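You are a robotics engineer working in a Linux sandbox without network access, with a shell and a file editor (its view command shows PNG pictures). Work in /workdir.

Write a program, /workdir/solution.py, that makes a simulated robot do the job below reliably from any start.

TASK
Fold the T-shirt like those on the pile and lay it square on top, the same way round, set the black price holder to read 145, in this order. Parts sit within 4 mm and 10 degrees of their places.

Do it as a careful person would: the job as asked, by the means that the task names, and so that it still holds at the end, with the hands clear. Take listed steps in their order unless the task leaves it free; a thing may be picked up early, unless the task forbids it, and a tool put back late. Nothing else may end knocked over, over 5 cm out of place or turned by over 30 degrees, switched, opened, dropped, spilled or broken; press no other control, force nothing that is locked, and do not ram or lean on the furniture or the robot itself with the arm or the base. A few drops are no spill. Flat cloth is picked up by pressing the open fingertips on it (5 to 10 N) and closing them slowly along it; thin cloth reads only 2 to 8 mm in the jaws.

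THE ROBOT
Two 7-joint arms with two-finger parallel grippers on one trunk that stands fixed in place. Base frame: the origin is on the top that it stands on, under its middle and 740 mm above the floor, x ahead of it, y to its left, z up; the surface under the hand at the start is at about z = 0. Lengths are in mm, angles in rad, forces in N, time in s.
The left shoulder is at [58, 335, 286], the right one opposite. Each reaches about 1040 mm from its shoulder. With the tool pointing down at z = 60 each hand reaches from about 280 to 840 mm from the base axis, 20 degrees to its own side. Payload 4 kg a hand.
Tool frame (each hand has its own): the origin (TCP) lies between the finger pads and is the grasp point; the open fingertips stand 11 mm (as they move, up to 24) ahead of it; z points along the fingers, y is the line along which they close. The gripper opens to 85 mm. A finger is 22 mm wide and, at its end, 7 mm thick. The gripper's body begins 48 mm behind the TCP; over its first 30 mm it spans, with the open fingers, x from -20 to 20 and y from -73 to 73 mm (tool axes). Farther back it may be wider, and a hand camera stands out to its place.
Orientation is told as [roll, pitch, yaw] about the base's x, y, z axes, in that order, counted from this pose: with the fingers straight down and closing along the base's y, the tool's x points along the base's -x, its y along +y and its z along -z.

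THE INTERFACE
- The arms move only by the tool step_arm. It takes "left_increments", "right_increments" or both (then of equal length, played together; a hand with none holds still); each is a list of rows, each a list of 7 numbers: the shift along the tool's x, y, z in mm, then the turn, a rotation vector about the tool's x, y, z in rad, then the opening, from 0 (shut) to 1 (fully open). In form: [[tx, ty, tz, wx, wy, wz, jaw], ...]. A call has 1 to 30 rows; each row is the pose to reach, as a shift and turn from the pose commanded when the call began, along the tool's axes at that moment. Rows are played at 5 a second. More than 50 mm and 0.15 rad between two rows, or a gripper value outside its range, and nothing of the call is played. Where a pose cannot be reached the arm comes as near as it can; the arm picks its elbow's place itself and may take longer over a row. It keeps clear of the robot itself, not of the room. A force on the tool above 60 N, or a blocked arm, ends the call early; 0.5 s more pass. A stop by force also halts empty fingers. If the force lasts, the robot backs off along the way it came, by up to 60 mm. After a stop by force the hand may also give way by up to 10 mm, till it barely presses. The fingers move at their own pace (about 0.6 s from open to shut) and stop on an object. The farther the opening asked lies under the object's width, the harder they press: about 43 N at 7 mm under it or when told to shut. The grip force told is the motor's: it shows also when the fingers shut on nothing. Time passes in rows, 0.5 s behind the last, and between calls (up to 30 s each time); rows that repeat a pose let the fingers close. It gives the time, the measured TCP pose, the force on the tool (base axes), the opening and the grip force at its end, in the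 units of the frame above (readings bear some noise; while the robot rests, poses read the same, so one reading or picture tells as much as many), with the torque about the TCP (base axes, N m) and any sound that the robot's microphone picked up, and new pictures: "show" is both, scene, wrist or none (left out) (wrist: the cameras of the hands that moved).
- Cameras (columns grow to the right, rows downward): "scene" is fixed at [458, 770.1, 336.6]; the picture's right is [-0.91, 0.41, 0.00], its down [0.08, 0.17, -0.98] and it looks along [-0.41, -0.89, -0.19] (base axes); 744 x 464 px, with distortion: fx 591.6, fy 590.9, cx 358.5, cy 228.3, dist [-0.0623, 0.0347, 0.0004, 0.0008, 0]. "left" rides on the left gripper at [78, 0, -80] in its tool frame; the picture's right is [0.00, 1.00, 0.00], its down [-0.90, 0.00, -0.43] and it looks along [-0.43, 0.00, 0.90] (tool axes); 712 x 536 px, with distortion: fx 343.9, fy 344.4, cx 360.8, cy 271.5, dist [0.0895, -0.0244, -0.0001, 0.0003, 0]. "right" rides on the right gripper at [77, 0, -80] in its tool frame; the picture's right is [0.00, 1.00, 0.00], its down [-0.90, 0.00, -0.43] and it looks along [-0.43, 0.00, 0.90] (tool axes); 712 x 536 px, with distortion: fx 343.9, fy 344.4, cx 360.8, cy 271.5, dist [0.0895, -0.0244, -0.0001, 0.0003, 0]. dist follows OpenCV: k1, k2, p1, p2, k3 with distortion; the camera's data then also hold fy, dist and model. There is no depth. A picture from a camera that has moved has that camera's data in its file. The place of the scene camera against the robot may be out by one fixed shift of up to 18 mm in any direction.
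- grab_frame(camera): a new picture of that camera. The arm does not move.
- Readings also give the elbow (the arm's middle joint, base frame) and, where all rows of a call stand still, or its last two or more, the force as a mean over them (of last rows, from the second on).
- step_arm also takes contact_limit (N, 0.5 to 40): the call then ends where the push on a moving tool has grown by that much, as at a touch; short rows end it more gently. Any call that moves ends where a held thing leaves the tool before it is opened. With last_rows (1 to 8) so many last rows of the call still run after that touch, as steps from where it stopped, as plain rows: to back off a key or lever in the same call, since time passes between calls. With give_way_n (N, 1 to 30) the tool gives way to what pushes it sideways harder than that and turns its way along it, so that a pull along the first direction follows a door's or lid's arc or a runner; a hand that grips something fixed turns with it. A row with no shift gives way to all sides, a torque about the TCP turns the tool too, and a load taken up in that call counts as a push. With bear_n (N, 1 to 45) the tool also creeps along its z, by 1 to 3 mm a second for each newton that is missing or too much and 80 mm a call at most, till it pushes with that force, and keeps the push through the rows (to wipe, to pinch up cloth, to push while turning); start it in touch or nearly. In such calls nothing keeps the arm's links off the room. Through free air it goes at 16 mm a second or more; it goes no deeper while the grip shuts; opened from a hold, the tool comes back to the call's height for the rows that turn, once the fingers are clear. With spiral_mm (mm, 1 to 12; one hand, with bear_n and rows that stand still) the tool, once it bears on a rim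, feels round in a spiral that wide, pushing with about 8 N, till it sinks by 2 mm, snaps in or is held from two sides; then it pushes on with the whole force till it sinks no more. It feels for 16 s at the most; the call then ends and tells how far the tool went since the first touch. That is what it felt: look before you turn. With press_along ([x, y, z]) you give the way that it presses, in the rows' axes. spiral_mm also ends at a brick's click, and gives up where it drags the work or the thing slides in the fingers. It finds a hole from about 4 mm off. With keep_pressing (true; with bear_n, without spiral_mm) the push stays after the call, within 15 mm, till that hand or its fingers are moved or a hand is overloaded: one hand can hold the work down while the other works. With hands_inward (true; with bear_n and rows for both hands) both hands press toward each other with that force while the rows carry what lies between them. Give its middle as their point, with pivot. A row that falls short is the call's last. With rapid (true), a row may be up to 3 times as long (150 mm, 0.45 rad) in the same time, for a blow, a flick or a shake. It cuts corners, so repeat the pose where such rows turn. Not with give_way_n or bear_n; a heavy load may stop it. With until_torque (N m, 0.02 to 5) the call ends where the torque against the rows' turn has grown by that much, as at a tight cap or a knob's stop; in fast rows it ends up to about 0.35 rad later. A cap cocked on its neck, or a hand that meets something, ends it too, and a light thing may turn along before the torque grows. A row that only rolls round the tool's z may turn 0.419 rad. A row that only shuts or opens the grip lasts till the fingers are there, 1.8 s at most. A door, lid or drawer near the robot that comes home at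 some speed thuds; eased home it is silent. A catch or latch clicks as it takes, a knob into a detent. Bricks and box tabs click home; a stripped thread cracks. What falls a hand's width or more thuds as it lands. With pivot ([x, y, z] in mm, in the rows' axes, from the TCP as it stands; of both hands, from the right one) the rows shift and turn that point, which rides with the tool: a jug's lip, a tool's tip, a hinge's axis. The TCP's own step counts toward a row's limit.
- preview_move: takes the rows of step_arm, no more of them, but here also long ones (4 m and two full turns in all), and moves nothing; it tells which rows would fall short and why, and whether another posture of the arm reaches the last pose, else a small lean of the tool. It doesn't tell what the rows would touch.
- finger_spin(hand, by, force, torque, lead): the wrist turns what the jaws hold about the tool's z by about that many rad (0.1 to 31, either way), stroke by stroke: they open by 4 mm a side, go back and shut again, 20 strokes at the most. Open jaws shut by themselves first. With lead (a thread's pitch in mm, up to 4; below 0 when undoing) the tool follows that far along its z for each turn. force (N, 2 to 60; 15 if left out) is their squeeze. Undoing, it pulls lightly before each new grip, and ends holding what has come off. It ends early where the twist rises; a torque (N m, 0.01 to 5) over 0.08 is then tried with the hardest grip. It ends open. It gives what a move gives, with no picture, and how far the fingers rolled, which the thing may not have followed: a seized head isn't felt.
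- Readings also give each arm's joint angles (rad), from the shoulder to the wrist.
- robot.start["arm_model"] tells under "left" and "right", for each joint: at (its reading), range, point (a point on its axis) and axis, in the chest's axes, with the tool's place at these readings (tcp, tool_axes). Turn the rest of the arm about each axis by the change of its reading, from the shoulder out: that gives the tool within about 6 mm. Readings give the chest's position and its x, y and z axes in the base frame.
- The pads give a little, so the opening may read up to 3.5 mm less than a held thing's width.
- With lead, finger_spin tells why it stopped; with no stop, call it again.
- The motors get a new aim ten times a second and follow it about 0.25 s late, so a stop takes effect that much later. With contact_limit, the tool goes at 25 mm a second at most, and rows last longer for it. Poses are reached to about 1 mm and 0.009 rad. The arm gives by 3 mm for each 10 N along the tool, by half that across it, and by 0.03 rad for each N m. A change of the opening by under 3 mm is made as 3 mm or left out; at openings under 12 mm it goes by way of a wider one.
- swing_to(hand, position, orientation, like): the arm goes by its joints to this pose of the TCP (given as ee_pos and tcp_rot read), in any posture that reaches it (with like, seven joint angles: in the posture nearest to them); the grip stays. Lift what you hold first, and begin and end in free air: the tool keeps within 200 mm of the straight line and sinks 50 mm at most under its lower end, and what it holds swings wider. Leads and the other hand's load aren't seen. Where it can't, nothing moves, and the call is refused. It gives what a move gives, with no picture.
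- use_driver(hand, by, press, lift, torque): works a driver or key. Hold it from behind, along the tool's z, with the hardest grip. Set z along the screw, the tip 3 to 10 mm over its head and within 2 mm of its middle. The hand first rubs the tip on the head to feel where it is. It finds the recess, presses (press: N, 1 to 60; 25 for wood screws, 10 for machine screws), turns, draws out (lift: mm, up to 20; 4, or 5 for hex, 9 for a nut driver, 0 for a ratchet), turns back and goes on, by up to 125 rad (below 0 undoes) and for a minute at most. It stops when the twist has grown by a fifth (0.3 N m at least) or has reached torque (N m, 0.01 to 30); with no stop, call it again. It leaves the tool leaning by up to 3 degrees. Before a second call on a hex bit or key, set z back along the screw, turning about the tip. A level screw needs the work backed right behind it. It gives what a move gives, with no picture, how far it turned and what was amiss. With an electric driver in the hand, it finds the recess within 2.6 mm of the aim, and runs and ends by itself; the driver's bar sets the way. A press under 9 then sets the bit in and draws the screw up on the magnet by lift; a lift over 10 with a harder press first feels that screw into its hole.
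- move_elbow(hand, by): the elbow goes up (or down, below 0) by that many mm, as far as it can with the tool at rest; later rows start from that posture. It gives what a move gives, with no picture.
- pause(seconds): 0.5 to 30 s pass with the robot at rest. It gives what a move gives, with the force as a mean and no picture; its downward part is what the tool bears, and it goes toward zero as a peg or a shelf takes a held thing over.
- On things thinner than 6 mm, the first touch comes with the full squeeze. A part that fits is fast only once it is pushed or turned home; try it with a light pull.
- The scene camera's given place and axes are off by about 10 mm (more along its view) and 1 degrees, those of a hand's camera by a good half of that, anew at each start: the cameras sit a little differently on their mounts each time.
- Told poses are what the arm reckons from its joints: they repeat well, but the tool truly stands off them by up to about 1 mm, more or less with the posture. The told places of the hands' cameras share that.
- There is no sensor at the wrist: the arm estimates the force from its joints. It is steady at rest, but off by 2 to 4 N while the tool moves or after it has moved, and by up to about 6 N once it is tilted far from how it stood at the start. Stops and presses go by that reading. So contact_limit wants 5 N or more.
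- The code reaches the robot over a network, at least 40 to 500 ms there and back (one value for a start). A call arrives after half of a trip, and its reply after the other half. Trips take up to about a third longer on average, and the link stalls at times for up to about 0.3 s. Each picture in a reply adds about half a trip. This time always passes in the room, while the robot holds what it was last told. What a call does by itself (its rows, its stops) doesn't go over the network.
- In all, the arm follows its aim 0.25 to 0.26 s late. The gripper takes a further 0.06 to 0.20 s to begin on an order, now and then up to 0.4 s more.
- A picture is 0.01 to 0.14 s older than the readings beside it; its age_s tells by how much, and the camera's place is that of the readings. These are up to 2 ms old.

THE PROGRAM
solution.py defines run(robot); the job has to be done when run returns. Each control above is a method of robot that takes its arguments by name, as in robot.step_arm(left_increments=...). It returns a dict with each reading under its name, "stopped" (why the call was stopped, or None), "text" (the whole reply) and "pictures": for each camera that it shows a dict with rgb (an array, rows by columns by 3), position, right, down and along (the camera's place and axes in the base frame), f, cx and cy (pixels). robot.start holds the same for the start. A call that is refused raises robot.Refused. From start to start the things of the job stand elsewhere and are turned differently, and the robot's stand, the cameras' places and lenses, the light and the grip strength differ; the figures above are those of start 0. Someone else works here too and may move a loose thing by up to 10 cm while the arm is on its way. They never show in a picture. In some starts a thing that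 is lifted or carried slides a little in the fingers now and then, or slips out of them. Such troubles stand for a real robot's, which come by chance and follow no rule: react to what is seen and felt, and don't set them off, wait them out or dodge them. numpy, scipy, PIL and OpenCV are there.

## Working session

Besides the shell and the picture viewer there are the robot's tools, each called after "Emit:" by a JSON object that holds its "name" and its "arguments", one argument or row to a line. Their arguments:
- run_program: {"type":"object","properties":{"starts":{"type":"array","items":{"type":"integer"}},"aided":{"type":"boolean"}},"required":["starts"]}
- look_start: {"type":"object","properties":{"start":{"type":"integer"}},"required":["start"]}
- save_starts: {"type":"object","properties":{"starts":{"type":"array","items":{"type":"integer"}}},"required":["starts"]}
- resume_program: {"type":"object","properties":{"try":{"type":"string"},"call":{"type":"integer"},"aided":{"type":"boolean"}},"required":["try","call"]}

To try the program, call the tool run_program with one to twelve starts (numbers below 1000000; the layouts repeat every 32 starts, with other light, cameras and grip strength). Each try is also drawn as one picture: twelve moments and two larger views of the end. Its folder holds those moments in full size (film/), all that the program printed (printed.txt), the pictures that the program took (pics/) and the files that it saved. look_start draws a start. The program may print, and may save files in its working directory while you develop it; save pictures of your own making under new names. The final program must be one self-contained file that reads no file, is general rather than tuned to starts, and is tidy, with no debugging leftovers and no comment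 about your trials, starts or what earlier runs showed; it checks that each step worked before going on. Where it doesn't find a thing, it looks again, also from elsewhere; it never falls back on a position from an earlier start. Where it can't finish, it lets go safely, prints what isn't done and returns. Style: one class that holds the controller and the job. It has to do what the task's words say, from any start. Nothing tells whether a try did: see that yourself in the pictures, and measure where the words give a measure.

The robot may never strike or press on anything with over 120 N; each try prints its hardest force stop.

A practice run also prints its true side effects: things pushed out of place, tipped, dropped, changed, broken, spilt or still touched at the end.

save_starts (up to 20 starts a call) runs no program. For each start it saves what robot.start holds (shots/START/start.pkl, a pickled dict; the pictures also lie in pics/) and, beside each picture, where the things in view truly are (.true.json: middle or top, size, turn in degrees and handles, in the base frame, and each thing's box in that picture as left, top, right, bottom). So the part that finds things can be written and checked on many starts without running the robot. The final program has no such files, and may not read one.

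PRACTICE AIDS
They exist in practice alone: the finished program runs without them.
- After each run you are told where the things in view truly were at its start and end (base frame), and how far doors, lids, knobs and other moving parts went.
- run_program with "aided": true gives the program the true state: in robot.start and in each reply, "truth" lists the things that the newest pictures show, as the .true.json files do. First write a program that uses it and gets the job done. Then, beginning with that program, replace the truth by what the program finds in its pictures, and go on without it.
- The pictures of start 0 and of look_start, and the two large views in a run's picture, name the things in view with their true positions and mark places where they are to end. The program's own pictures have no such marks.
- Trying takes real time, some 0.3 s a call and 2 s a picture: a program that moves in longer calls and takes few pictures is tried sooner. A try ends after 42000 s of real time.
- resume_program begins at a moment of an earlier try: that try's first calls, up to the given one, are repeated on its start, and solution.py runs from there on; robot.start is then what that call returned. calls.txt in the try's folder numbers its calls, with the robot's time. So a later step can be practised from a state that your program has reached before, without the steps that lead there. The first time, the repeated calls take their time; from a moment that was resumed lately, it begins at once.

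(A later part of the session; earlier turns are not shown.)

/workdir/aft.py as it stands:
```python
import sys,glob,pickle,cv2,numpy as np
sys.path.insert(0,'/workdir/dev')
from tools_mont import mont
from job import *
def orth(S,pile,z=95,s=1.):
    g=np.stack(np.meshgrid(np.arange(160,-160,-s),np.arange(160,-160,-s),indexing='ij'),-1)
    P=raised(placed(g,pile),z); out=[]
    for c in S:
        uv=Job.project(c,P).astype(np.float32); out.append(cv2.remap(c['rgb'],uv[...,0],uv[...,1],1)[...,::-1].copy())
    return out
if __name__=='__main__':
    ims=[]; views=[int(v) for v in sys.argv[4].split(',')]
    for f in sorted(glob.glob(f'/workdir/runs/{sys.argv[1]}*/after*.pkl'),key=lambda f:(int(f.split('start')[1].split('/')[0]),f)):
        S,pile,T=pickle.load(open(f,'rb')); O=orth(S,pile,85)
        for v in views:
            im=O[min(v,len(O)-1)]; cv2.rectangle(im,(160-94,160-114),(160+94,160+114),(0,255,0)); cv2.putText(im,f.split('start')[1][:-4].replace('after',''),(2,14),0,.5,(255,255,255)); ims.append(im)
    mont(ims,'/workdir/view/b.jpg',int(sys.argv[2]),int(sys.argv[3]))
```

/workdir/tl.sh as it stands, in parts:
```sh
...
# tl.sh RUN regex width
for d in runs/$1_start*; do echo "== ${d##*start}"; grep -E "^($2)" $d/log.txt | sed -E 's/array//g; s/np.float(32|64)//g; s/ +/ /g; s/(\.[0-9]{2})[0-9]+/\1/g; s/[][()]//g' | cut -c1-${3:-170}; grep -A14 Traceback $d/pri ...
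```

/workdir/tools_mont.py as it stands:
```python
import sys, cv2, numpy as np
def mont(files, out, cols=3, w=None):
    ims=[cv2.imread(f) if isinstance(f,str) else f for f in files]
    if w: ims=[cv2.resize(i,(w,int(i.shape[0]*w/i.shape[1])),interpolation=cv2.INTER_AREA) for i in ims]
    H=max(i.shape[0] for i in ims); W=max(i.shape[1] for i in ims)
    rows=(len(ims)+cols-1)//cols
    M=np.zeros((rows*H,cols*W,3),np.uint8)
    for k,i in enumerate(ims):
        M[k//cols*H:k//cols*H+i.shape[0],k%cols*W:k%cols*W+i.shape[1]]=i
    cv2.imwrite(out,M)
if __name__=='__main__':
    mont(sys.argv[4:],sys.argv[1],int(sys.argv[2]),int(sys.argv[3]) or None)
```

Emit:
{"name": "run_program", "arguments": {
  "starts": [192,193,195,200,203,207,210,212,214,217,218,221],
  "aided": true
}}

```text
start 192: the program ran to its end; ended at 1014 s after 449 calls; force stops 0; side effects: none; picture: runs/048_start192/film.png
truly, at the start (base frame, mm): blue t-shirt middle [204.0, -200.0, 35.0], its own corners (two of the hem, then the upper outer ends) [[248.0, -207.0, 1.0], [198.0, -227.0, 2.0], [88.0, -209.0, 1.0], [244.0, -142.0, 1.0]], the middle of its top edge [175.0, -199.0, 56.0], 18% lying open; price holder middle [205.0, 76.0, 18.0], turned 169.0 degrees; number tile middle [63.0, 117.0, 35.0], turned -91.0 degrees; number tile middle [124.0, 157.0, 35.0], turned -91.0 degrees; number tile middle [64.0, 197.0, 35.0], turned -91.0 degrees; facecloth middle [346.0, 330.0, 24.0], its own corners [[325.0, 398.0, 18.0], [381.0, 343.0, 3.0], [414.0, 380.0, 9.0], [230.0, 263.0, 13.0]], 21% lying open; orange round plug middle [629.0, 55.0, 12.0], turned -90.0 degrees; blue narrow plug middle [627.0, 177.0, 12.0], turned -90.0 degrees; green narrow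 plug middle [627.0, 116.0, 12.0], turned -90.0 degrees; first lead board middle [606.0, 130.0, 3.0], turned -90.0 degrees
truly, at the end (base frame, mm): blue t-shirt middle [191.0, -550.0, 85.0], its own corners (two of the hem, then the upper outer ends) [[294.0, -496.0, 72.0], [227.0, -641.0, 89.0], [200.0, -580.0, 73.0], [178.0, -484.0, 80.0]], the middle of its top edge [304.0, -573.0, 70.0], 28% lying open; price holder middle [208.0, 91.0, 18.0], turned 178.0 degrees; number tile middle [162.0, 92.0, 47.0], turned -2.0 degrees; number tile middle [210.0, 92.0, 46.0], turned -2.0 degrees; number tile middle [65.0, 198.0, 35.0], turned -91.0 degrees; folded t-shirt middle [215.0, -550.0, 58.0], turned -103.0 degrees; facecloth middle [346.0, 330.0, 24.0], its own corners [[325.0, 398.0, 18.0], [381.0, 343.0, 3.0], [414.0, 380.0, 9.0], [230.0, 263.0, 13.0]], 21% lying open; folded t-shirt middle [212.0, -549.0, 37.0], turned -103.0 degrees; folded t-shirt middle [218.0, -559.0, 16.0], turned -104.0 degrees; yellow lead middle [567.0, -501.0, 9.0]; red lead middle [567.0, -562.0, 9.0]; shirt board middle [216.0, -552.0, 3.0], turned -103.0 degrees; white lead middle [567.0, -622.0, 9.0]; yellow round plug middle [629.0, -518.0, 12.0], turned -90.0 degrees; second lead board middle [606.0, -565.0, 3.0], turned -90.0 degrees; red narrow plug middle [627.0, -579.0, 12.0], turned -90.0 degrees

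start 193: the program ran to its end; ended at 671 s after 254 calls; force stops 0; side effects: none; picture: runs/048_start193/film.png
truly, at the start (base frame, mm): blue t-shirt middle [322.0, -200.0, 35.0], its own corners (two of the hem, then the upper outer ends) [[366.0, -207.0, 1.0], [316.0, -227.0, 2.0], [206.0, -209.0, 1.0], [362.0, -142.0, 1.0]], the middle of its top edge [292.0, -199.0, 56.0], 18% lying open; price holder middle [264.0, -479.0, 19.0], turned -119.0 degrees; number tile middle [434.0, -516.0, 35.0], turned 76.0 degrees; number tile middle [366.0, -540.0, 35.0], turned 76.0 degrees; number tile middle [414.0, -594.0, 35.0], turned 76.0 degrees; number board middle [352.0, -536.0, 8.0], turned 76.0 degrees; folded t-shirt middle [328.0, 86.0, 58.0], turned 56.0 degrees; folded t-shirt middle [331.0, 84.0, 37.0], turned 57.0 degrees; folded t-shirt middle [329.0, 89.0, 16.0], turned 56.0 degrees; shirt board middle [328.0, 88.0, 3.0], turned 56.0 degrees
truly, at the end (base frame, mm): blue t-shirt middle [346.0, -253.0, 33.0], its own corners (two of the hem, then the upper outer ends) [[374.0, -302.0, 1.0], [431.0, -249.0, 2.0], [309.0, -178.0, 1.0], [346.0, -248.0, 12.0]], the middle of its top edge [320.0, -242.0, 20.0], 22% lying open; price holder middle [264.0, -479.0, 19.0], turned -119.0 degrees; number tile middle [434.0, -516.0, 35.0], turned 76.0 degrees; number tile middle [366.0, -540.0, 35.0], turned 76.0 degrees; number tile middle [414.0, -594.0, 35.0], turned 76.0 degrees; number board middle [352.0, -536.0, 8.0], turned 76.0 degrees; folded t-shirt middle [328.0, 86.0, 58.0], turned 56.0 degrees; folded t-shirt middle [330.0, 84.0, 37.0], turned 57.0 degrees; folded t-shirt middle [329.0, 89.0, 16.0], turned 56.0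 degrees; shirt board middle [328.0, 88.0, 3.0], turned 56.0 degrees

start 195: the program ran to its end; ended at 746 s after 325 calls; force stops 0; side effects: none; picture: runs/048_start195/film.png
truly, at the start (base frame, mm): blue t-shirt middle [204.0, -200.0, 35.0], its own corners (two of the hem, then the upper outer ends) [[248.0, -207.0, 1.0], [198.0, -227.0, 2.0], [88.0, -209.0, 1.0], [244.0, -142.0, 1.0]], the middle of its top edge [175.0, -199.0, 56.0], 18% lying open; price holder middle [239.0, 92.0, 17.0], turned 84.0 degrees; number tile middle [88.0, 109.0, 35.0], turned -83.0 degrees; number tile middle [143.0, 155.0, 35.0], turned -83.0 degrees; number tile middle [78.0, 188.0, 35.0], turned -83.0 degrees; facecloth middle [346.0, 330.0, 24.0], its own corners [[325.0, 398.0, 18.0], [381.0, 343.0, 3.0], [414.0, 380.0, 9.0], [230.0, 263.0, 13.0]], 21% lying open; blue narrow plug middle [627.0, 177.0, 12.0], turned -90.0 degrees; orange round plug middle [629.0, 55.0, 12.0], turned -90.0 degrees; first lead board middle [606.0, 130.0, 3.0], turned -90.0 degrees; green narrow plug middle [627.0, 116.0, 12.0], turned -90.0 degrees
truly, at the end (base frame, mm): blue t-shirt middle [127.0, -529.0, 86.0], its own corners (two of the hem, then the upper outer ends) [[210.0, -524.0, 74.0], [135.0, -628.0, 90.0], [113.0, -606.0, 90.0], [131.0, -520.0, 88.0]], the middle of its top edge [229.0, -569.0, 71.0], 28% lying open; price holder middle [239.0, 92.0, 17.0], turned 84.0 degrees; number tile middle [244.0, 138.0, 47.0], turned -96.0 degrees; number tile middle [240.0, 91.0, 45.0], turned -96.0 degrees; number tile middle [234.0, 44.0, 44.0], turned -96.0 degrees; facecloth middle [346.0, 330.0, 24.0], its own corners [[325.0, 398.0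, 18.0], [381.0, 343.0, 3.0], [414.0, 380.0, 9.0], [230.0, 263.0, 13.0]], 21% lying open; yellow lead middle [567.0, -501.0, 9.0]; folded t-shirt middle [143.0, -536.0, 58.0], turned -112.0 degrees; red lead middle [567.0, -562.0, 9.0]; folded t-shirt middle [140.0, -535.0, 37.0], turned -111.0 degrees; white lead middle [567.0, -622.0, 9.0]; yellow round plug middle [629.0, -518.0, 12.0], turned -90.0 degrees; second lead board middle [606.0, -565.0, 3.0], turned -90.0 degrees; folded t-shirt middle [144.0, -540.0, 16.0], turned -113.0 degrees; red narrow plug middle [627.0, -579.0, 12.0], turned -90.0 degrees; shirt board middle [144.0, -538.0, 3.0], turned -112.0 degrees

start 200: the program ran to its end; ended at 1985 s after 851 calls; force stops 0; side effects: none; picture: runs/048_start200/film.png
truly, at the start (base frame, mm): blue t-shirt middle [318.0, -203.0, 32.0], its own corners (two of the hem, then the upper outer ends) [[314.0, -124.0, 1.0], [323.0, -196.0, 1.0], [220.0, -252.0, 1.0], [395.0, -148.0, 1.0]], the middle of its top edge [296.0, -287.0, 5.0], 20% lying open; price holder middle [272.0, -499.0, 18.0], turned -148.0 degrees; number tile middle [425.0, -520.0, 35.0], turned 91.0 degrees; number tile middle [366.0, -561.0, 35.0], turned 91.0 degrees; number tile middle [427.0, -600.0, 35.0], turned 91.0 degrees; number board middle [351.0, -562.0, 8.0], turned 91.0 degrees; folded t-shirt middle [358.0, 62.0, 58.0], turned 76.0 degrees; folded t-shirt middle [362.0, 61.0, 37.0], turned 77.0 degrees; folded t-shirt middle [356.0, 71.0, 16.0], turned 75.0 degrees; shirt board middle [357.0, 64.0, 3.0], turned 76.0 degrees; facecloth middle [154.0, -730.0, 24.0], its own corners [[175.0, -798.0, 18.0], [119.0, -743.0, 3.0], [85.0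, -780.0, 9.0], [270.0, -663.0, 13.0]], 21% lying open
truly, at the end (base frame, mm): blue t-shirt middle [354.0, 50.0, 84.0], its own corners (two of the hem, then the upper outer ends) [[244.0, 11.0, 76.0], [340.0, 143.0, 77.0], [371.0, 82.0, 74.0], [341.0, 7.0, 74.0]], the middle of its top edge [259.0, 113.0, 70.0], 29% lying open; price holder middle [223.0, -501.0, 17.0], turned -149.0 degrees; number tile middle [198.0, -531.0, 44.0], turned 31.0 degrees; number tile middle [262.0, -534.0, 12.0], turned 31.0 degrees; number tile middle [388.0, -596.0, 35.0], turned 94.0 degrees; number board middle [317.0, -559.0, 8.0], turned 94.0 degrees; brown duster middle [194.0, 347.0, 12.0], its own corners [[230.0, 286.0, 3.0], [239.0, 303.0, 5.0], [258.0, 306.0, 3.0], [242.0, 292.0, 20.0]], 30% lying open

start 203: the program ran to its end; ended at 626 s after 291 calls; force stops 0; side effects: none; picture: runs/048_start203/film.png
truly, at the start (base frame, mm): blue t-shirt middle [296.0, -200.0, 35.0], its own corners (two of the hem, then the upper outer ends) [[252.0, -193.0, 1.0], [302.0, -173.0, 2.0], [411.0, -191.0, 1.0], [256.0, -258.0, 1.0]], the middle of its top edge [325.0, -201.0, 56.0], 18% lying open; price holder middle [261.0, -529.0, 17.0], turned 51.0 degrees; number tile middle [433.0, -507.0, 35.0], turned 97.0 degrees; number tile middle [379.0, -555.0, 35.0], turned 97.0 degrees; number tile middle [443.0, -587.0, 35.0], turned 97.0 degrees; number board middle [364.0, -557.0, 8.0], turned 97.0 degrees; folded t-shirt middle [378.0, 68.0, 58.0], turned 99.0 degrees; folded t-shirt middle [382.0, 68.0, 37.0], turned 100.0 degrees; shirt board middle [377.0, 69.0, 3.0], turned 99.0 degrees
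truly, at the end (base frame, mm): blue t-shirt middle [392.0, 62.0, 84.0], its own corners (two of the hem, then the upper outer ends) [[340.0, -9.0, 71.0], [324.0, 127.0, 81.0], [375.0, 90.0, 74.0], [410.0, 20.0, 84.0]], the middle of its top edge [275.0, 38.0, 70.0], 30% lying open; price holder middle [261.0, -529.0, 17.0], turned 51.0 degrees; number tile middle [227.0, -566.0, 43.0], turned 51.0 degrees; number tile middle [257.0, -527.0, 45.0], turned 51.0 degrees; number tile middle [287.0, -492.0, 47.0], turned 51.0 degrees; number board middle [364.0, -557.0, 8.0], turned 97.0 degrees

start 207: the program ran to its end; ended at 1378 s after 554 calls; force stops 0; side effects: none; picture: runs/048_start207/film.png
truly, at the start (base frame, mm): blue t-shirt middle [296.0, -200.0, 35.0], its own corners (two of the hem, then the upper outer ends) [[252.0, -193.0, 1.0], [302.0, -173.0, 2.0], [411.0, -191.0, 1.0], [256.0, -258.0, 1.0]], the middle of its top edge [325.0, -201.0, 56.0], 18% lying open; price holder middle [300.0, -490.0, 18.0], turned -41.0 degrees; number tile middle [450.0, -503.0, 35.0], turned 99.0 degrees; number tile middle [396.0, -552.0, 35.0], turned 99.0 degrees; number tile middle [462.0, -582.0, 35.0], turned 99.0 degrees; number board middle [382.0, -554.0, 8.0], turned 99.0 degrees; folded t-shirt middle [348.0, 78.0, 58.0], turned 105.0 degrees; folded t-shirt middle [352.0, 78.0, 37.0], turned 106.0 degrees; folded t-shirt middle [342.0, 77.0, 16.0], turned 105.0 degrees; shirt board middle [347.0, 79.0, 3.0], turned 105.0 degrees
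truly, at the end (base frame, mm): blue t-shirt middle [365.0, 84.0, 85.0], its own corners (two of the hem, then the upper outer ends) [[309.0, 25.0, 77.0], [321.0, 138.0, 82.0], [307.0, 73.0, 77.0], [394.0, 57.0, 85.0]], the middle of its top edge [249.0, 61.0, 70.0], 24% lying open; price holder middle [299.0, -490.0, 18.0], turned -42.0 degrees; number tile middle [335.0, -519.0, 47.0], turned 138.0 degrees; number tile middle [299.0, -488.0, 45.0], turned 138.0 degrees; number tile middle [264.0, -457.0, 43.0], turned 139.0 degrees; number board middle [381.0, -554.0, 8.0], turned 98.0 degrees

start 210: the program ran to its end; ended at 1061 s after 438 calls; force stops 0; side effects: none; picture: runs/048_start210/film.png
truly, at the start (base frame, mm): blue t-shirt middle [322.0, -200.0, 35.0], its own corners (two of the hem, then the upper outer ends) [[366.0, -207.0, 1.0], [316.0, -227.0, 2.0], [206.0, -210.0, 1.0], [362.0, -142.0, 1.0]], the middle of its top edge [292.0, -199.0, 56.0], 18% lying open; price holder middle [265.0, -563.0, 17.0], turned 139.0 degrees; number tile middle [440.0, -498.0, 35.0], turned 102.0 degrees; number tile middle [389.0, -550.0, 35.0], turned 102.0 degrees; number tile middle [456.0, -576.0, 35.0], turned 102.0 degrees; number board middle [375.0, -553.0, 8.0], turned 102.0 degrees; folded t-shirt middle [323.0, 132.0, 58.0], turned 78.0 degrees; folded t-shirt middle [326.0, 131.0, 37.0], turned 79.0 degrees; folded t-shirt middle [320.0, 142.0, 16.0], turned 77.0 degrees; shirt board middle [322.0, 134.0, 3.0], turned 78.0 degrees
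truly, at the end (base frame, mm): blue t-shirt middle [333.0, 129.0, 84.0], its own corners (two of the hem, then the upper outer ends) [[286.0, 99.0, 77.0], [313.0, 232.0, 75.0], [330.0, 159.0, 76.0], [262.0, 88.0, 94.0]], the middle of its top edge [226.0, 152.0, 70.0], 29% lying open; price holder middle [264.0, -563.0, 17.0], turned 138.0 degrees; number tile middle [298.0, -594.0, 47.0], turned 138.0 degrees; number tile middle [262.0, -562.0, 45.0], turned 138.0 degrees; number tile middle [226.0, -530.0, 43.0], turned 138.0 degrees; number board middle [375.0, -553.0, 8.0], turned 102.0 degrees; brown duster middle [194.0, 347.0, 12.0], its own corners [[230.0, 286.0, 3.0], [239.0, 303.0, 5.0], [258.0, 306.0, 3.0], [242.0, 292.0, 20.0]], 30% lying open

start 212: the program ran to its end; ended at 1093 s after 391 calls; force stops 0; side effects: none; picture: runs/048_start212/film.png
truly, at the start (base frame, mm): blue t-shirt middle [322.0, -200.0, 35.0], its own corners (two of the hem, then the upper outer ends) [[366.0, -207.0, 1.0], [316.0, -227.0, 2.0], [206.0, -210.0, 1.0], [362.0, -142.0, 1.0]], the middle of its top edge [292.0, -199.0, 56.0], 18% lying open; price holder middle [296.0, -473.0, 18.0], turned 163.0 degrees; number tile middle [428.0, -522.0, 35.0], turned 90.0 degrees; number tile middle [367.0, -561.0, 35.0], turned 90.0 degrees; number tile middle [427.0, -602.0, 35.0], turned 90.0 degrees; number board middle [352.0, -561.0, 8.0], turned 90.0 degrees; folded t-shirt middle [337.0, 92.0, 58.0], turned 63.0 degrees; folded t-shirt middle [340.0, 90.0, 37.0], turned 64.0 degrees; folded t-shirt middle [337.0, 93.0, 16.0], turned 62.0 degrees; shirt board middle [337.0, 94.0, 3.0], turned 63.0 degrees; facecloth middle [154.0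, -730.0, 24.0], its own corners [[175.0, -798.0, 18.0], [119.0, -743.0, 3.0], [85.0, -780.0, 9.0], [270.0, -663.0, 13.0]], 21% lying open
truly, at the end (base frame, mm): blue t-shirt middle [348.0, 85.0, 84.0], its own corners (two of the hem, then the upper outer ends) [[241.0, 21.0, 77.0], [327.0, 176.0, 81.0], [346.0, 116.0, 81.0], [292.0, 113.0, 79.0]], the middle of its top edge [249.0, 141.0, 70.0], 29% lying open; price holder middle [298.0, -473.0, 18.0], turned 164.0 degrees; number tile middle [344.0, -483.0, 48.0], turned 164.0 degrees; number tile middle [298.0, -467.0, 45.0], turned 164.0 degrees; number tile middle [253.0, -455.0, 43.0], turned 164.0 degrees; number board middle [353.0, -561.0, 8.0], turned 90.0 degrees; brown duster middle [194.0, 347.0, 12.0], its own corners [[230.0, 286.0, 3.0], [239.0, 303.0, 5.0], [258.0, 306.0, 3.0], [242.0, 292.0, 20.0]], 30% lying open

start 214: the program ran to its end; ended at 1091 s after 412 calls; force stops 0; side effects: none; picture: runs/048_start214/film.png
truly, at the start (base frame, mm): blue t-shirt middle [322.0, -200.0, 35.0], its own corners (two of the hem, then the upper outer ends) [[366.0, -207.0, 1.0], [316.0, -227.0, 2.0], [206.0, -210.0, 1.0], [362.0, -142.0, 1.0]], the middle of its top edge [292.0, -199.0, 56.0], 18% lying open; price holder middle [258.0, -573.0, 18.0], turned -44.0 degrees; number tile middle [425.0, -524.0, 35.0], turned 87.0 degrees; number tile middle [364.0, -561.0, 35.0], turned 87.0 degrees; number tile middle [422.0, -604.0, 35.0], turned 87.0 degrees; number board middle [349.0, -561.0, 8.0], turned 87.0 degrees; folded t-shirt middle [359.0, 130.0, 58.0], turned 116.0 degrees; folded t-shirt middle [363.0, 131.0, 37.0], turned 117.0 degrees; folded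 t-shirt middle [354.0, 136.0, 16.0], turned 115.0 degrees; shirt board middle [357.0, 130.0, 3.0], turned 116.0 degrees; facecloth middle [154.0, -730.0, 24.0], its own corners [[175.0, -798.0, 18.0], [119.0, -743.0, 3.0], [85.0, -780.0, 9.0], [270.0, -663.0, 13.0]], 21% lying open
truly, at the end (base frame, mm): blue t-shirt middle [378.0, 140.0, 84.0], its own corners (two of the hem, then the upper outer ends) [[355.0, 63.0, 73.0], [295.0, 177.0, 78.0], [316.0, 104.0, 74.0], [423.0, 75.0, 89.0]], the middle of its top edge [281.0, 66.0, 70.0], 30% lying open; price holder middle [258.0, -573.0, 18.0], turned -44.0 degrees; number tile middle [291.0, -605.0, 48.0], turned 136.0 degrees; number tile middle [254.0, -575.0, 45.0], turned 136.0 degrees; number tile middle [220.0, -542.0, 44.0], turned 136.0 degrees; number board middle [349.0, -561.0, 8.0], turned 87.0 degrees; brown duster middle [194.0, 347.0, 12.0], its own corners [[230.0, 286.0, 3.0], [239.0, 303.0, 5.0], [258.0, 306.0, 3.0], [242.0, 292.0, 20.0]], 30% lying open

start 217: the program ran to its end; ended at 1502 s after 554 calls; force stops 0; side effects: none; picture: runs/048_start217/film.png
truly, at the start (base frame, mm): blue t-shirt middle [300.0, -197.0, 32.0], its own corners (two of the hem, then the upper outer ends) [[304.0, -276.0, 1.0], [295.0, -204.0, 1.0], [398.0, -148.0, 1.0], [223.0, -252.0, 1.0]], the middle of its top edge [322.0, -113.0, 5.0], 20% lying open; price holder middle [323.0, -473.0, 17.0], turned -50.0 degrees; number tile middle [469.0, -499.0, 35.0], turned 96.0 degrees; number tile middle [413.0, -544.0, 35.0], turned 96.0 degrees; number tile middle [477.0, -578.0, 35.0], turned 96.0 degrees; number board middle [398.0, -546.0, 8.0], turned 96.0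 degrees; folded t-shirt middle [290.0, 98.0, 58.0], turned 74.0 degrees; folded t-shirt middle [294.0, 96.0, 37.0], turned 75.0 degrees; folded t-shirt middle [288.0, 105.0, 16.0], turned 73.0 degrees; shirt board middle [289.0, 100.0, 3.0], turned 74.0 degrees; facecloth middle [154.0, -730.0, 24.0], its own corners [[175.0, -798.0, 18.0], [119.0, -743.0, 3.0], [86.0, -780.0, 9.0], [270.0, -663.0, 13.0]], 21% lying open
truly, at the end (base frame, mm): blue t-shirt middle [308.0, 97.0, 85.0], its own corners (two of the hem, then the upper outer ends) [[227.0, 45.0, 75.0], [258.0, 188.0, 72.0], [305.0, 117.0, 77.0], [264.0, 117.0, 79.0]], the middle of its top edge [198.0, 130.0, 70.0], 29% lying open; price holder middle [324.0, -472.0, 17.0], turned -49.0 degrees; number tile middle [355.0, -507.0, 47.0], turned 131.0 degrees; number tile middle [324.0, -471.0, 45.0], turned 131.0 degrees; number tile middle [294.0, -434.0, 43.0], turned 131.0 degrees; number board middle [398.0, -546.0, 8.0], turned 96.0 degrees; brown duster middle [194.0, 347.0, 12.0], its own corners [[230.0, 287.0, 3.0], [239.0, 304.0, 5.0], [258.0, 306.0, 3.0], [242.0, 292.0, 20.0]], 30% lying open

start 218: the program ran to its end; ended at 754 s after 279 calls; force stops 0; side effects: none; picture: runs/048_start218/film.png
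truly, at the start (base frame, mm): blue t-shirt middle [318.0, -203.0, 32.0], its own corners (two of the hem, then the upper outer ends) [[314.0, -124.0, 1.0], [323.0, -196.0, 1.0], [220.0, -252.0, 1.0], [395.0, -148.0, 1.0]], the middle of its top edge [296.0, -287.0, 5.0], 20% lying open; price holder middle [270.0, -514.0, 17.0], turned -119.0 degrees; number tile middle [447.0, -525.0, 35.0], turned 87.0 degrees; number tile middle [384.0, -561.0, 35.0], turned 87.0 degrees; number tile middle [442.0, -605.0, 35.0], turned 87.0 degrees; number board middle [369.0, -560.0, 8.0], turned 87.0 degrees; folded t-shirt middle [374.0, 99.0, 58.0], turned 107.0 degrees; folded t-shirt middle [377.0, 99.0, 37.0], turned 108.0 degrees; folded t-shirt middle [367.0, 99.0, 16.0], turned 106.0 degrees; shirt board middle [372.0, 100.0, 3.0], turned 107.0 degrees; facecloth middle [154.0, -730.0, 24.0], its own corners [[175.0, -798.0, 18.0], [119.0, -743.0, 3.0], [85.0, -780.0, 9.0], [270.0, -663.0, 13.0]], 21% lying open
truly, at the end (base frame, mm): blue t-shirt middle [393.0, 103.0, 85.0], its own corners (two of the hem, then the upper outer ends) [[371.0, 58.0, 92.0], [338.0, 148.0, 82.0], [367.0, 88.0, 97.0], [374.0, 91.0, 78.0]], the middle of its top edge [295.0, 50.0, 70.0], 28% lying open; price holder middle [269.0, -512.0, 17.0], turned -113.0 degrees; number tile middle [447.0, -526.0, 35.0], turned 86.0 degrees; number tile middle [384.0, -561.0, 35.0], turned 86.0 degrees; number tile middle [441.0, -605.0, 35.0], turned 86.0 degrees; number board middle [369.0, -561.0, 8.0], turned 86.0 degrees; brown duster middle [194.0, 347.0, 12.0], its own corners [[230.0, 286.0, 3.0], [239.0, 303.0, 5.0], [258.0, 306.0, 3.0], [242.0, 292.0, 20.0]], 30% lying open

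start 221: the program ran to its end; ended at 916 s after 377 calls; force stops 0; side effects: none; picture: runs/048_start221/film.png
truly, at the start (base frame, mm): blue t-shirt middle [322.0, -200.0, 35.0], its own corners (two of the hem, then the upper outer ends) [[366.0, -207.0, 1.0], [316.0, -227.0, 2.0], [206.0, -210.0, 1.0], [362.0, -142.0, 1.0]], the middle of its top edge [292.0, -199.0, 56.0], 18% lying open; price holder middle [262.0, -549.0, 17.0], turned -52.0 degrees; number tile middle [437.0, -492.0, 35.0], turned 95.0 degrees; number tile middle [381.0, -538.0, 35.0], turned 95.0 degrees; number tile middle [444.0, -572.0, 35.0], turned 95.0 degrees; number board middle [366.0, -539.0, 8.0], turned 95.0 degrees; folded t-shirt middle [386.0, 81.0, 58.0], turned 74.0 degrees; folded t-shirt middle [390.0, 79.0, 37.0], turned 75.0 degrees; folded t-shirt middle [384.0, 88.0, 16.0], turned 73.0 degrees; shirt board middle [385.0, 82.0, 3.0], turned 74.0 degrees; facecloth middle [154.0, -730.0, 24.0], its own corners [[175.0, -798.0, 18.0], [119.0, -743.0, 3.0], [85.0, -780.0, 9.0], [270.0, -663.0, 13.0]], 21% lying open
truly, at the end (base frame, mm): blue t-shirt middle [401.0, 80.0, 83.0], its own corners (two of the hem, then the upper outer ends) [[348.0, 43.0, 71.0], [350.0, 149.0, 79.0], [380.0, 115.0, 80.0], [371.0, 10.0, 78.0]], the middle of its top edge [287.0, 122.0, 70.0], 31% lying open; price holder middle [262.0, -549.0, 17.0], turned -52.0 degrees; number tile middle [289.0, -587.0, 48.0], turned 128.0 degrees; number tile middle [257.0, -550.0, 45.0], turned 128.0 degrees; number tile middle [230.0, -512.0, 43.0], turned 128.0 degrees; number board middle [366.0, -539.0, 8.0], turned 95.0 degrees; brown duster middle [194.0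, 347.0, 12.0], its own corners [[230.0, 286.0, 3.0], [239.0, 303.0, 5.0], [258.0, 306.0, 3.0], [242.0, 292.0, 20.0]], 30% lying open
```

```bash
cd /workdir; for d in runs/048_start*; do echo "== ${d##*start}" $(grep -E "^(DO|LAID|CYCLE|MISFIT|PRICE|LATE|STRIP|PACKET)" $d/log.txt | grep -v grips | sed -E 's/array//g; s/np.float(32|64)//g; s/ +/ /g; s/(\.[0-9]{2})[0-9]+/\1/g; s/[][()]//g; s/DO //; s/, /,/g; s/^(STRIP|PACKET) [^,]*,[^,]*,[^,]*,/\1 /; s/True/T/g; s/False/F/g' | tr '\n' ';'); grep -A14 Traceback $d/printed.txt | tail -4; done; python3 aft.py 048 6 300 3
```

```text
== 192 apex;hem;LAID T 81 2899;STRIP 208.05,87.55,0.97,12.48;PACKET 113.12,94.84,0.95,8.23,np.T_;CYCLE T,T,T 117 3645;MISFIT -15.5 -2.5 -22.57 -14. -8. -7. -17. -25.29;PRICE F 440 4586;
== 193 apex;apex;hem;shoulders;apex;apex;hem;quarter;hem;LAID T 175 5051;STRIP 209.46,86.25,0.98,10.19;PACKET 115.33,89.85,0.93,11.10,np.T_;CYCLE T,T,T 213 5613;MISFIT -7.5 -5.5 -20.45 -10. -20. -17. 8. -9.35;LATE;
== 195 apex;hem;hem;LAID T 92 2762;STRIP 206.32,89.88,0.86,13.87;PACKET 109.7 ,93.19,0.96,12.05,np.T_;CYCLE T,T,T 132 3437;MISFIT -20.5 -5.5 -22.57 -18. -6. -19. -2. -12.02;PRICE T 321 4166;
== 200 apex;apex;hem;quarter;hem;quarter;shoulders;hem;LAID T 162 4443;STRIP 191.21,71.31,0.97,10.63;CYCLE T,F,F 195 5136;apex;hem;quarter;hem;shoulders;apex;apex;hem;quarter;hem;LAID T 363 8846;STRIP 208.57,87.31,0.98,11.25;PACKET 109.54,94.48,0.95,9.30,np.T_;CYCLE T,T,T 399 9307;MISFIT -17.5 -7.5 -18.32 -8. -14. -9. -9. -8.94;PRICE F 850 10208;
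== 203 apex;hem;LAID T 81 2572;STRIP 210.3 ,89.75,0.98,11.36;PACKET 111.76,92.61,0.96,11.33,np.T_;CYCLE T,T,T 118 3316;MISFIT -7.5 -2.5 -17.26 -14. -10. -20. -1. -11.09;PRICE T 290 3933;
== 207 hem;quarter;hem;quarter;LAID T 143 4203;STRIP 193.87,90.52,0.97,11.71;PACKET 104.75,90.8 ,0.93,10.30,np.T_;CYCLE T,T,T 178 4950;MISFIT -20.5 -12.5 -23.64 -18. -8. -6. 4. -13.26;apex;apex;hem;quarter;hem;quarter;shoulders;hem;LAID T 359 8393;STRIP 194.46,78.16,0.92,10.95;PACKET 104.69,86.16,0.86,15.96,np.T_;CYCLE T,T,T 398 8908;MISFIT -14.5 -8.5 -34.28 -18. -8. -3. -2. -6.64;PRICE T 553 9326;
== 210 apex;apex;hem;LAID T 95 3017;STRIP 190.48,90.51,0.97,10.72;PACKET 103.64,95.27,0.93,15.15,np.T_;CYCLE T,T,T 131 3715;MISFIT -16.5 17.5 2.96 -14. -8. -13. -15. -12.5 ;apex;hem;LAID T 237 5913;STRIP 192.44,90.58,0.96,14.89;PACKET 105.04,94.72,0.95,11.90,np.T_;CYCLE T,T,T 274 6422;MISFIT -20.5 1.5 -16.19 -10. -10. -21. -10. -17.56;PRICE T 437 6881;
== 212 apex;apex;apex;apex;hem;LAID T 194 6153;STRIP 210.08,83.43,0.97,10.17;PACKET 109.56,85.75,0.95,12.02,np.T_;CYCLE T,T,T 230 6744;MISFIT -17.5 -10.5 -22.57 -16. -14. -16. -20. -23.48;PRICE T 390 7254;
== 214 hem;quarter;LAID T 81 2716;STRIP 206.56,90.5 ,0.97,10.57;PACKET 163.05,105.69,0.81,20.66,np.F_;CYCLE T,T,F 116 3421;apex;hem;quarter;hem;LAID T 207 5972;STRIP 208.55,86.94,0.98,9.16;PACKET 113.03,87.45,0.93,15.30,np.T_;CYCLE T,T,T 247 6507;MISFIT -12.5 -6.5 -20.45 -12. -4. -14. -2. -10.29;PRICE T 411 7066;
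== 217 hem;quarter;LAID T 81 2717;STRIP 204.63,89.57,0.97,14.31;PACKET 205.54,90.31,0.97,17.33,np.F_;CYCLE T,T,F 116 3424;apex;hem;hem;quarter;hem;quarter;shoulders;apex;hem;LAID T 348 8643;STRIP 204.88,89.5 ,0.96,12.50;PACKET 112.67,94.63,0.95,11.73,np.T_;CYCLE T,T,T 386 9169;MISFIT -16.5 2.5 -11.94 -18. -6. -5. -14. -15.06;PRICE T 553 9638;
== 218 apex;apex;hem;quarter;hem;quarter;LAID T 139 3991;STRIP 189.21,93.82,0.97,10.71;PACKET 102.91,95.87,0.94,8.80,np.T_;CYCLE T,T,T 177 5018;MISFIT -24.5 -6.5 -14.06 -14. -6. -4. -1. -14.81;PRICE F 276 5449;
== 221 apex;apex;hem;shoulders;apex;hem;hem;hem;LAID T 172 4850;STRIP 208.49,91.56,0.96,11.79;PACKET 112.59,92.8 ,0.97,12.78,np.T_;CYCLE T,T,T 206 5476;MISFIT -12.5 -5.5 -13. -8. -8. -21. -5. -9.83;PRICE T 376 6070;
```

View /workdir/view/b.jpg

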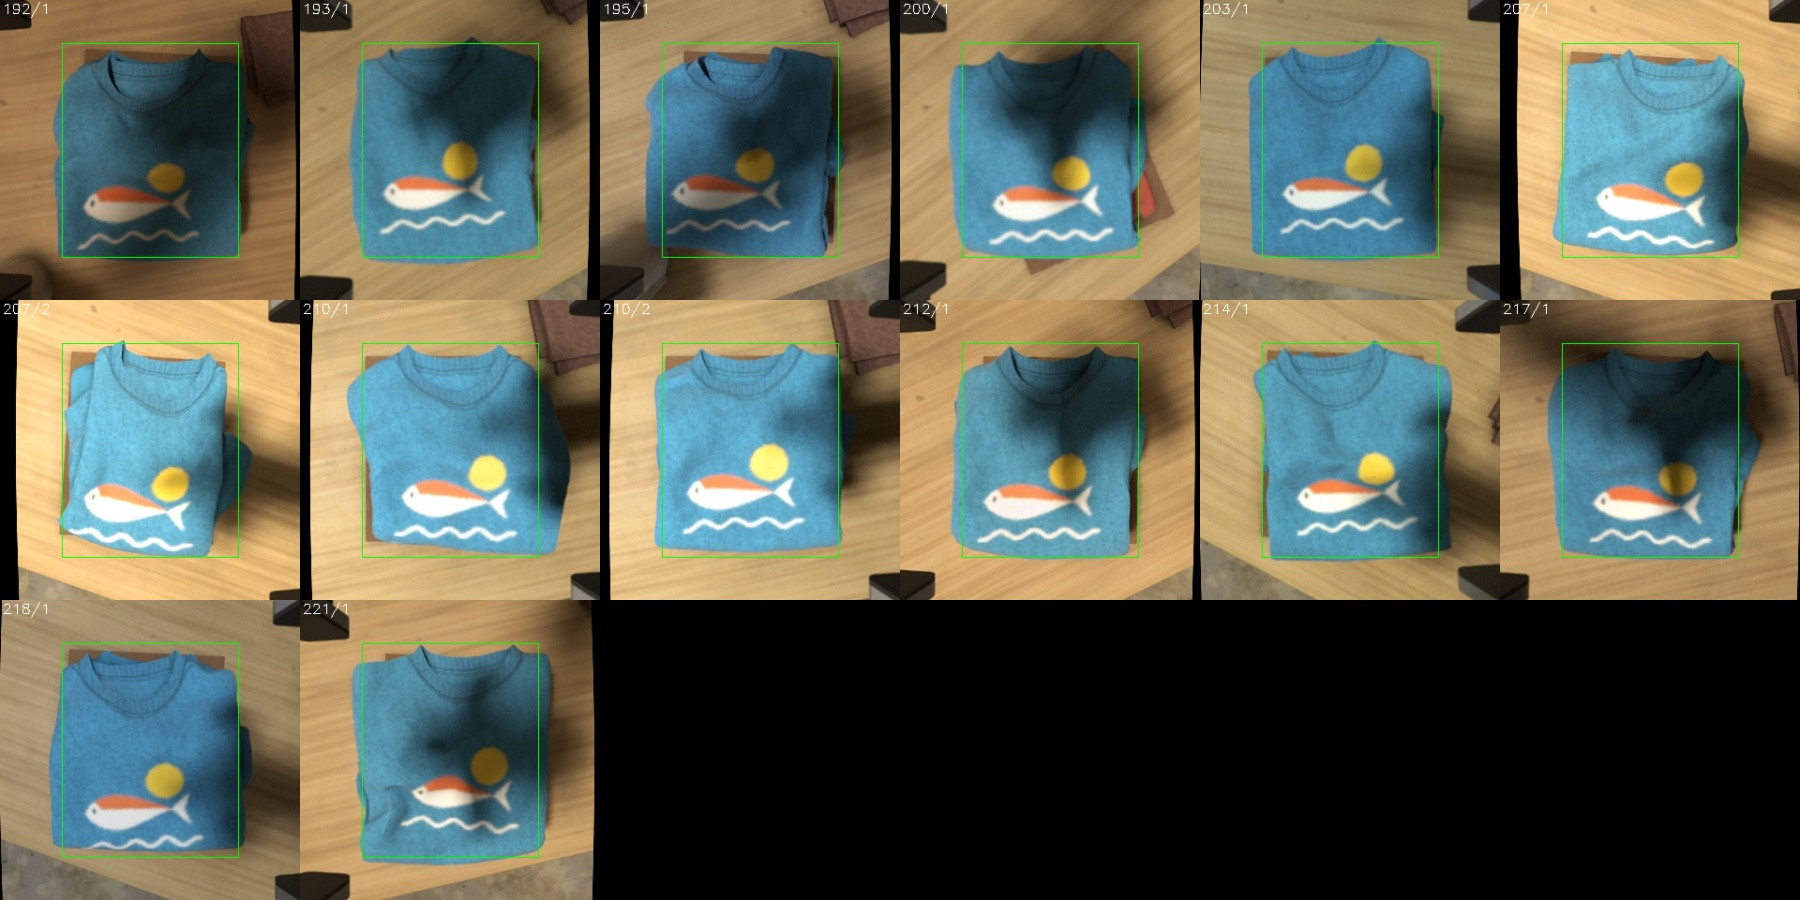

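```bash
cd /workdir && for s in 192 218; do echo == $s; sed -n '/^MISFIT/,$p' runs/048_start$s/log.txt | grep -vE "^\[" | sed -E 's/array//g; s/np.float(32|64)//g; s/ +/ /g; s/(\.[0-9]{2})[0-9]+/\1/g; s/[][()]//g' | cut -c1-170 | head -70; done
```

```text
== 192
MISFIT -15.5 -2.5 -22.57 -14. -8. -7. -17. -25.29
HOLDER 208.54, 91.49, 32.19, 3.11, -0.03, -0.01, 0.59
READ 0.7, '4', 125.0, 157.0, 0.07, '1', 125.0, 157.0, 0.06, '1', 65.0, 118.0, 0.02, '4', 66.0, 198.0, 0.0, '5', 66.0, 198.0
READ 0.91, '1', 65.0, 118.0, 0.85, '5', 66.0, 198.0, 0.75, '4', 125.0, 157.0, 0.07, '1', 125.0, 157.0, 0.06, '1', 65.0, 118.0
TILES {'4': 125.1 , 157.45, 64.22, 4.69, 0. , 0. , '5':  65.72, 198.31, 64.18, 4.68, 0. , 0. , '1':  64.74, 118.27, 64.6 , 4.7 , -0. , -0. }
INHAND  0.2 0.4 26.9 -2.0 2 6.0
SHORT 0.41 0.42 0.83
HOLDER 208.81, 91.57, 32.17, 3.11, -0.03, -0. , 0.57
READ 0.28, '4', 207.0, 117.0, 0.05, '4', 65.0, 118.0, 0.01, '4', 66.0, 198.0, 0.0, '5', 66.0, 198.0, 0.0, '5', 65.0, 118.0
READ 0.91, '1', 65.0, 118.0, 0.86, '5', 66.0, 198.0, 0.3, '4', 207.0, 117.0, 0.05, '4', 65.0, 118.0, 0.01, '4', 66.0, 198.0
TILES {'5':  65.93, 198.21, 64.25, 4.69, 0. , -0. , '1':  64.96, 118.28, 64.48, 4.7 , -0. , -0. }
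INHAND  0.5 0.1 41.1 -2.0 2 6.0
SHORT  0.13 -0.44 15.72
HOLDER 209.64, 91.37, 32.21, 6.25, 0.03, 0.01, 0.56
READ 0.03, '1', 66.0, 198.0, 0.0, '5', 66.0, 198.0
READ 0.86, '5', 66.0, 198.0, 0.03, '1', 66.0, 198.0
TILES {'5':  65.88, 198.1 , 64.09, 4.69, 0. , 0. }
HOLDER 209.66, 91.42, 32.21, 3.11, -0.03, -0.01, 0.54
READ 0.86, '5', 66.0, 198.0, -0.0, '4', 66.0, 198.0
TILES {'5':  65.88, 198.07, 64.28, 4.68, 0. , -0. }
HOLDER 209.36, 91.41, 32.45, 6.25, 0.03, 0. , 0.55
READ 0.01, '1', 66.0, 198.0, 0.0, '5', 66.0, 198.0
READ 0.86, '5', 66.0, 198.0, 0.01, '1', 66.0, 198.0
TILES {'5':  65.95, 197.87, 64.47, 4.69, 0. , -0. }
HOLDER 209.68, 91.38, 32.46, 6.25, 0.03, 0.01, 0.54
READ 0.25, '5', 212.0, 120.0, 0.03, '1', 66.0, 198.0, 0.0, '5', 66.0, 198.0, 0.0, '5', 212.0, 120.0
READ 0.86, '5', 66.0, 198.0, 0.25, '5', 212.0, 120.0, 0.09, '1', 66.0, 198.0, 0.0, '5', 212.0, 120.0
TILES {'5':  65.9 , 198.03, 64.31, 4.69, 0. , 0. }
HOLDER 209.22, 91.43, 32.46, 6.25, 0.02, 0. , 0.53
READ 0.23, '4', 212.0, 121.0, 0.03, '1', 66.0, 198.0, 0.0, '5', 66.0, 198.0, 0.0, '5', 212.0, 121.0
READ 0.86, '5', 66.0, 198.0, 0.2, '4', 212.0, 121.0, 0.03, '1', 66.0, 198.0, 0.0, '5', 212.0, 121.0
TILES {'5':  65.85, 197.95, 64.17, 4.68, 0. , -0. }
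PRICE False 440 4586
Not done: the holder does not read 145
== 218
MISFIT -24.5 -6.5 -14.06 -14. -6. -4. -1. -14.81
HOLDER 503.62, 477.75, 26.84, 2.67, -0.02, 0.21, 0.17
HOLDER 541.12, 507.95, 26.7 , 2.86, -0.04, 0.2 , 0.15
HOLDER  -71.15, -835.16, 26.81, 3.07, -0.02, 0.25, 0.26
PRICE False 276 5449
Not done: the holder does not read 145
```

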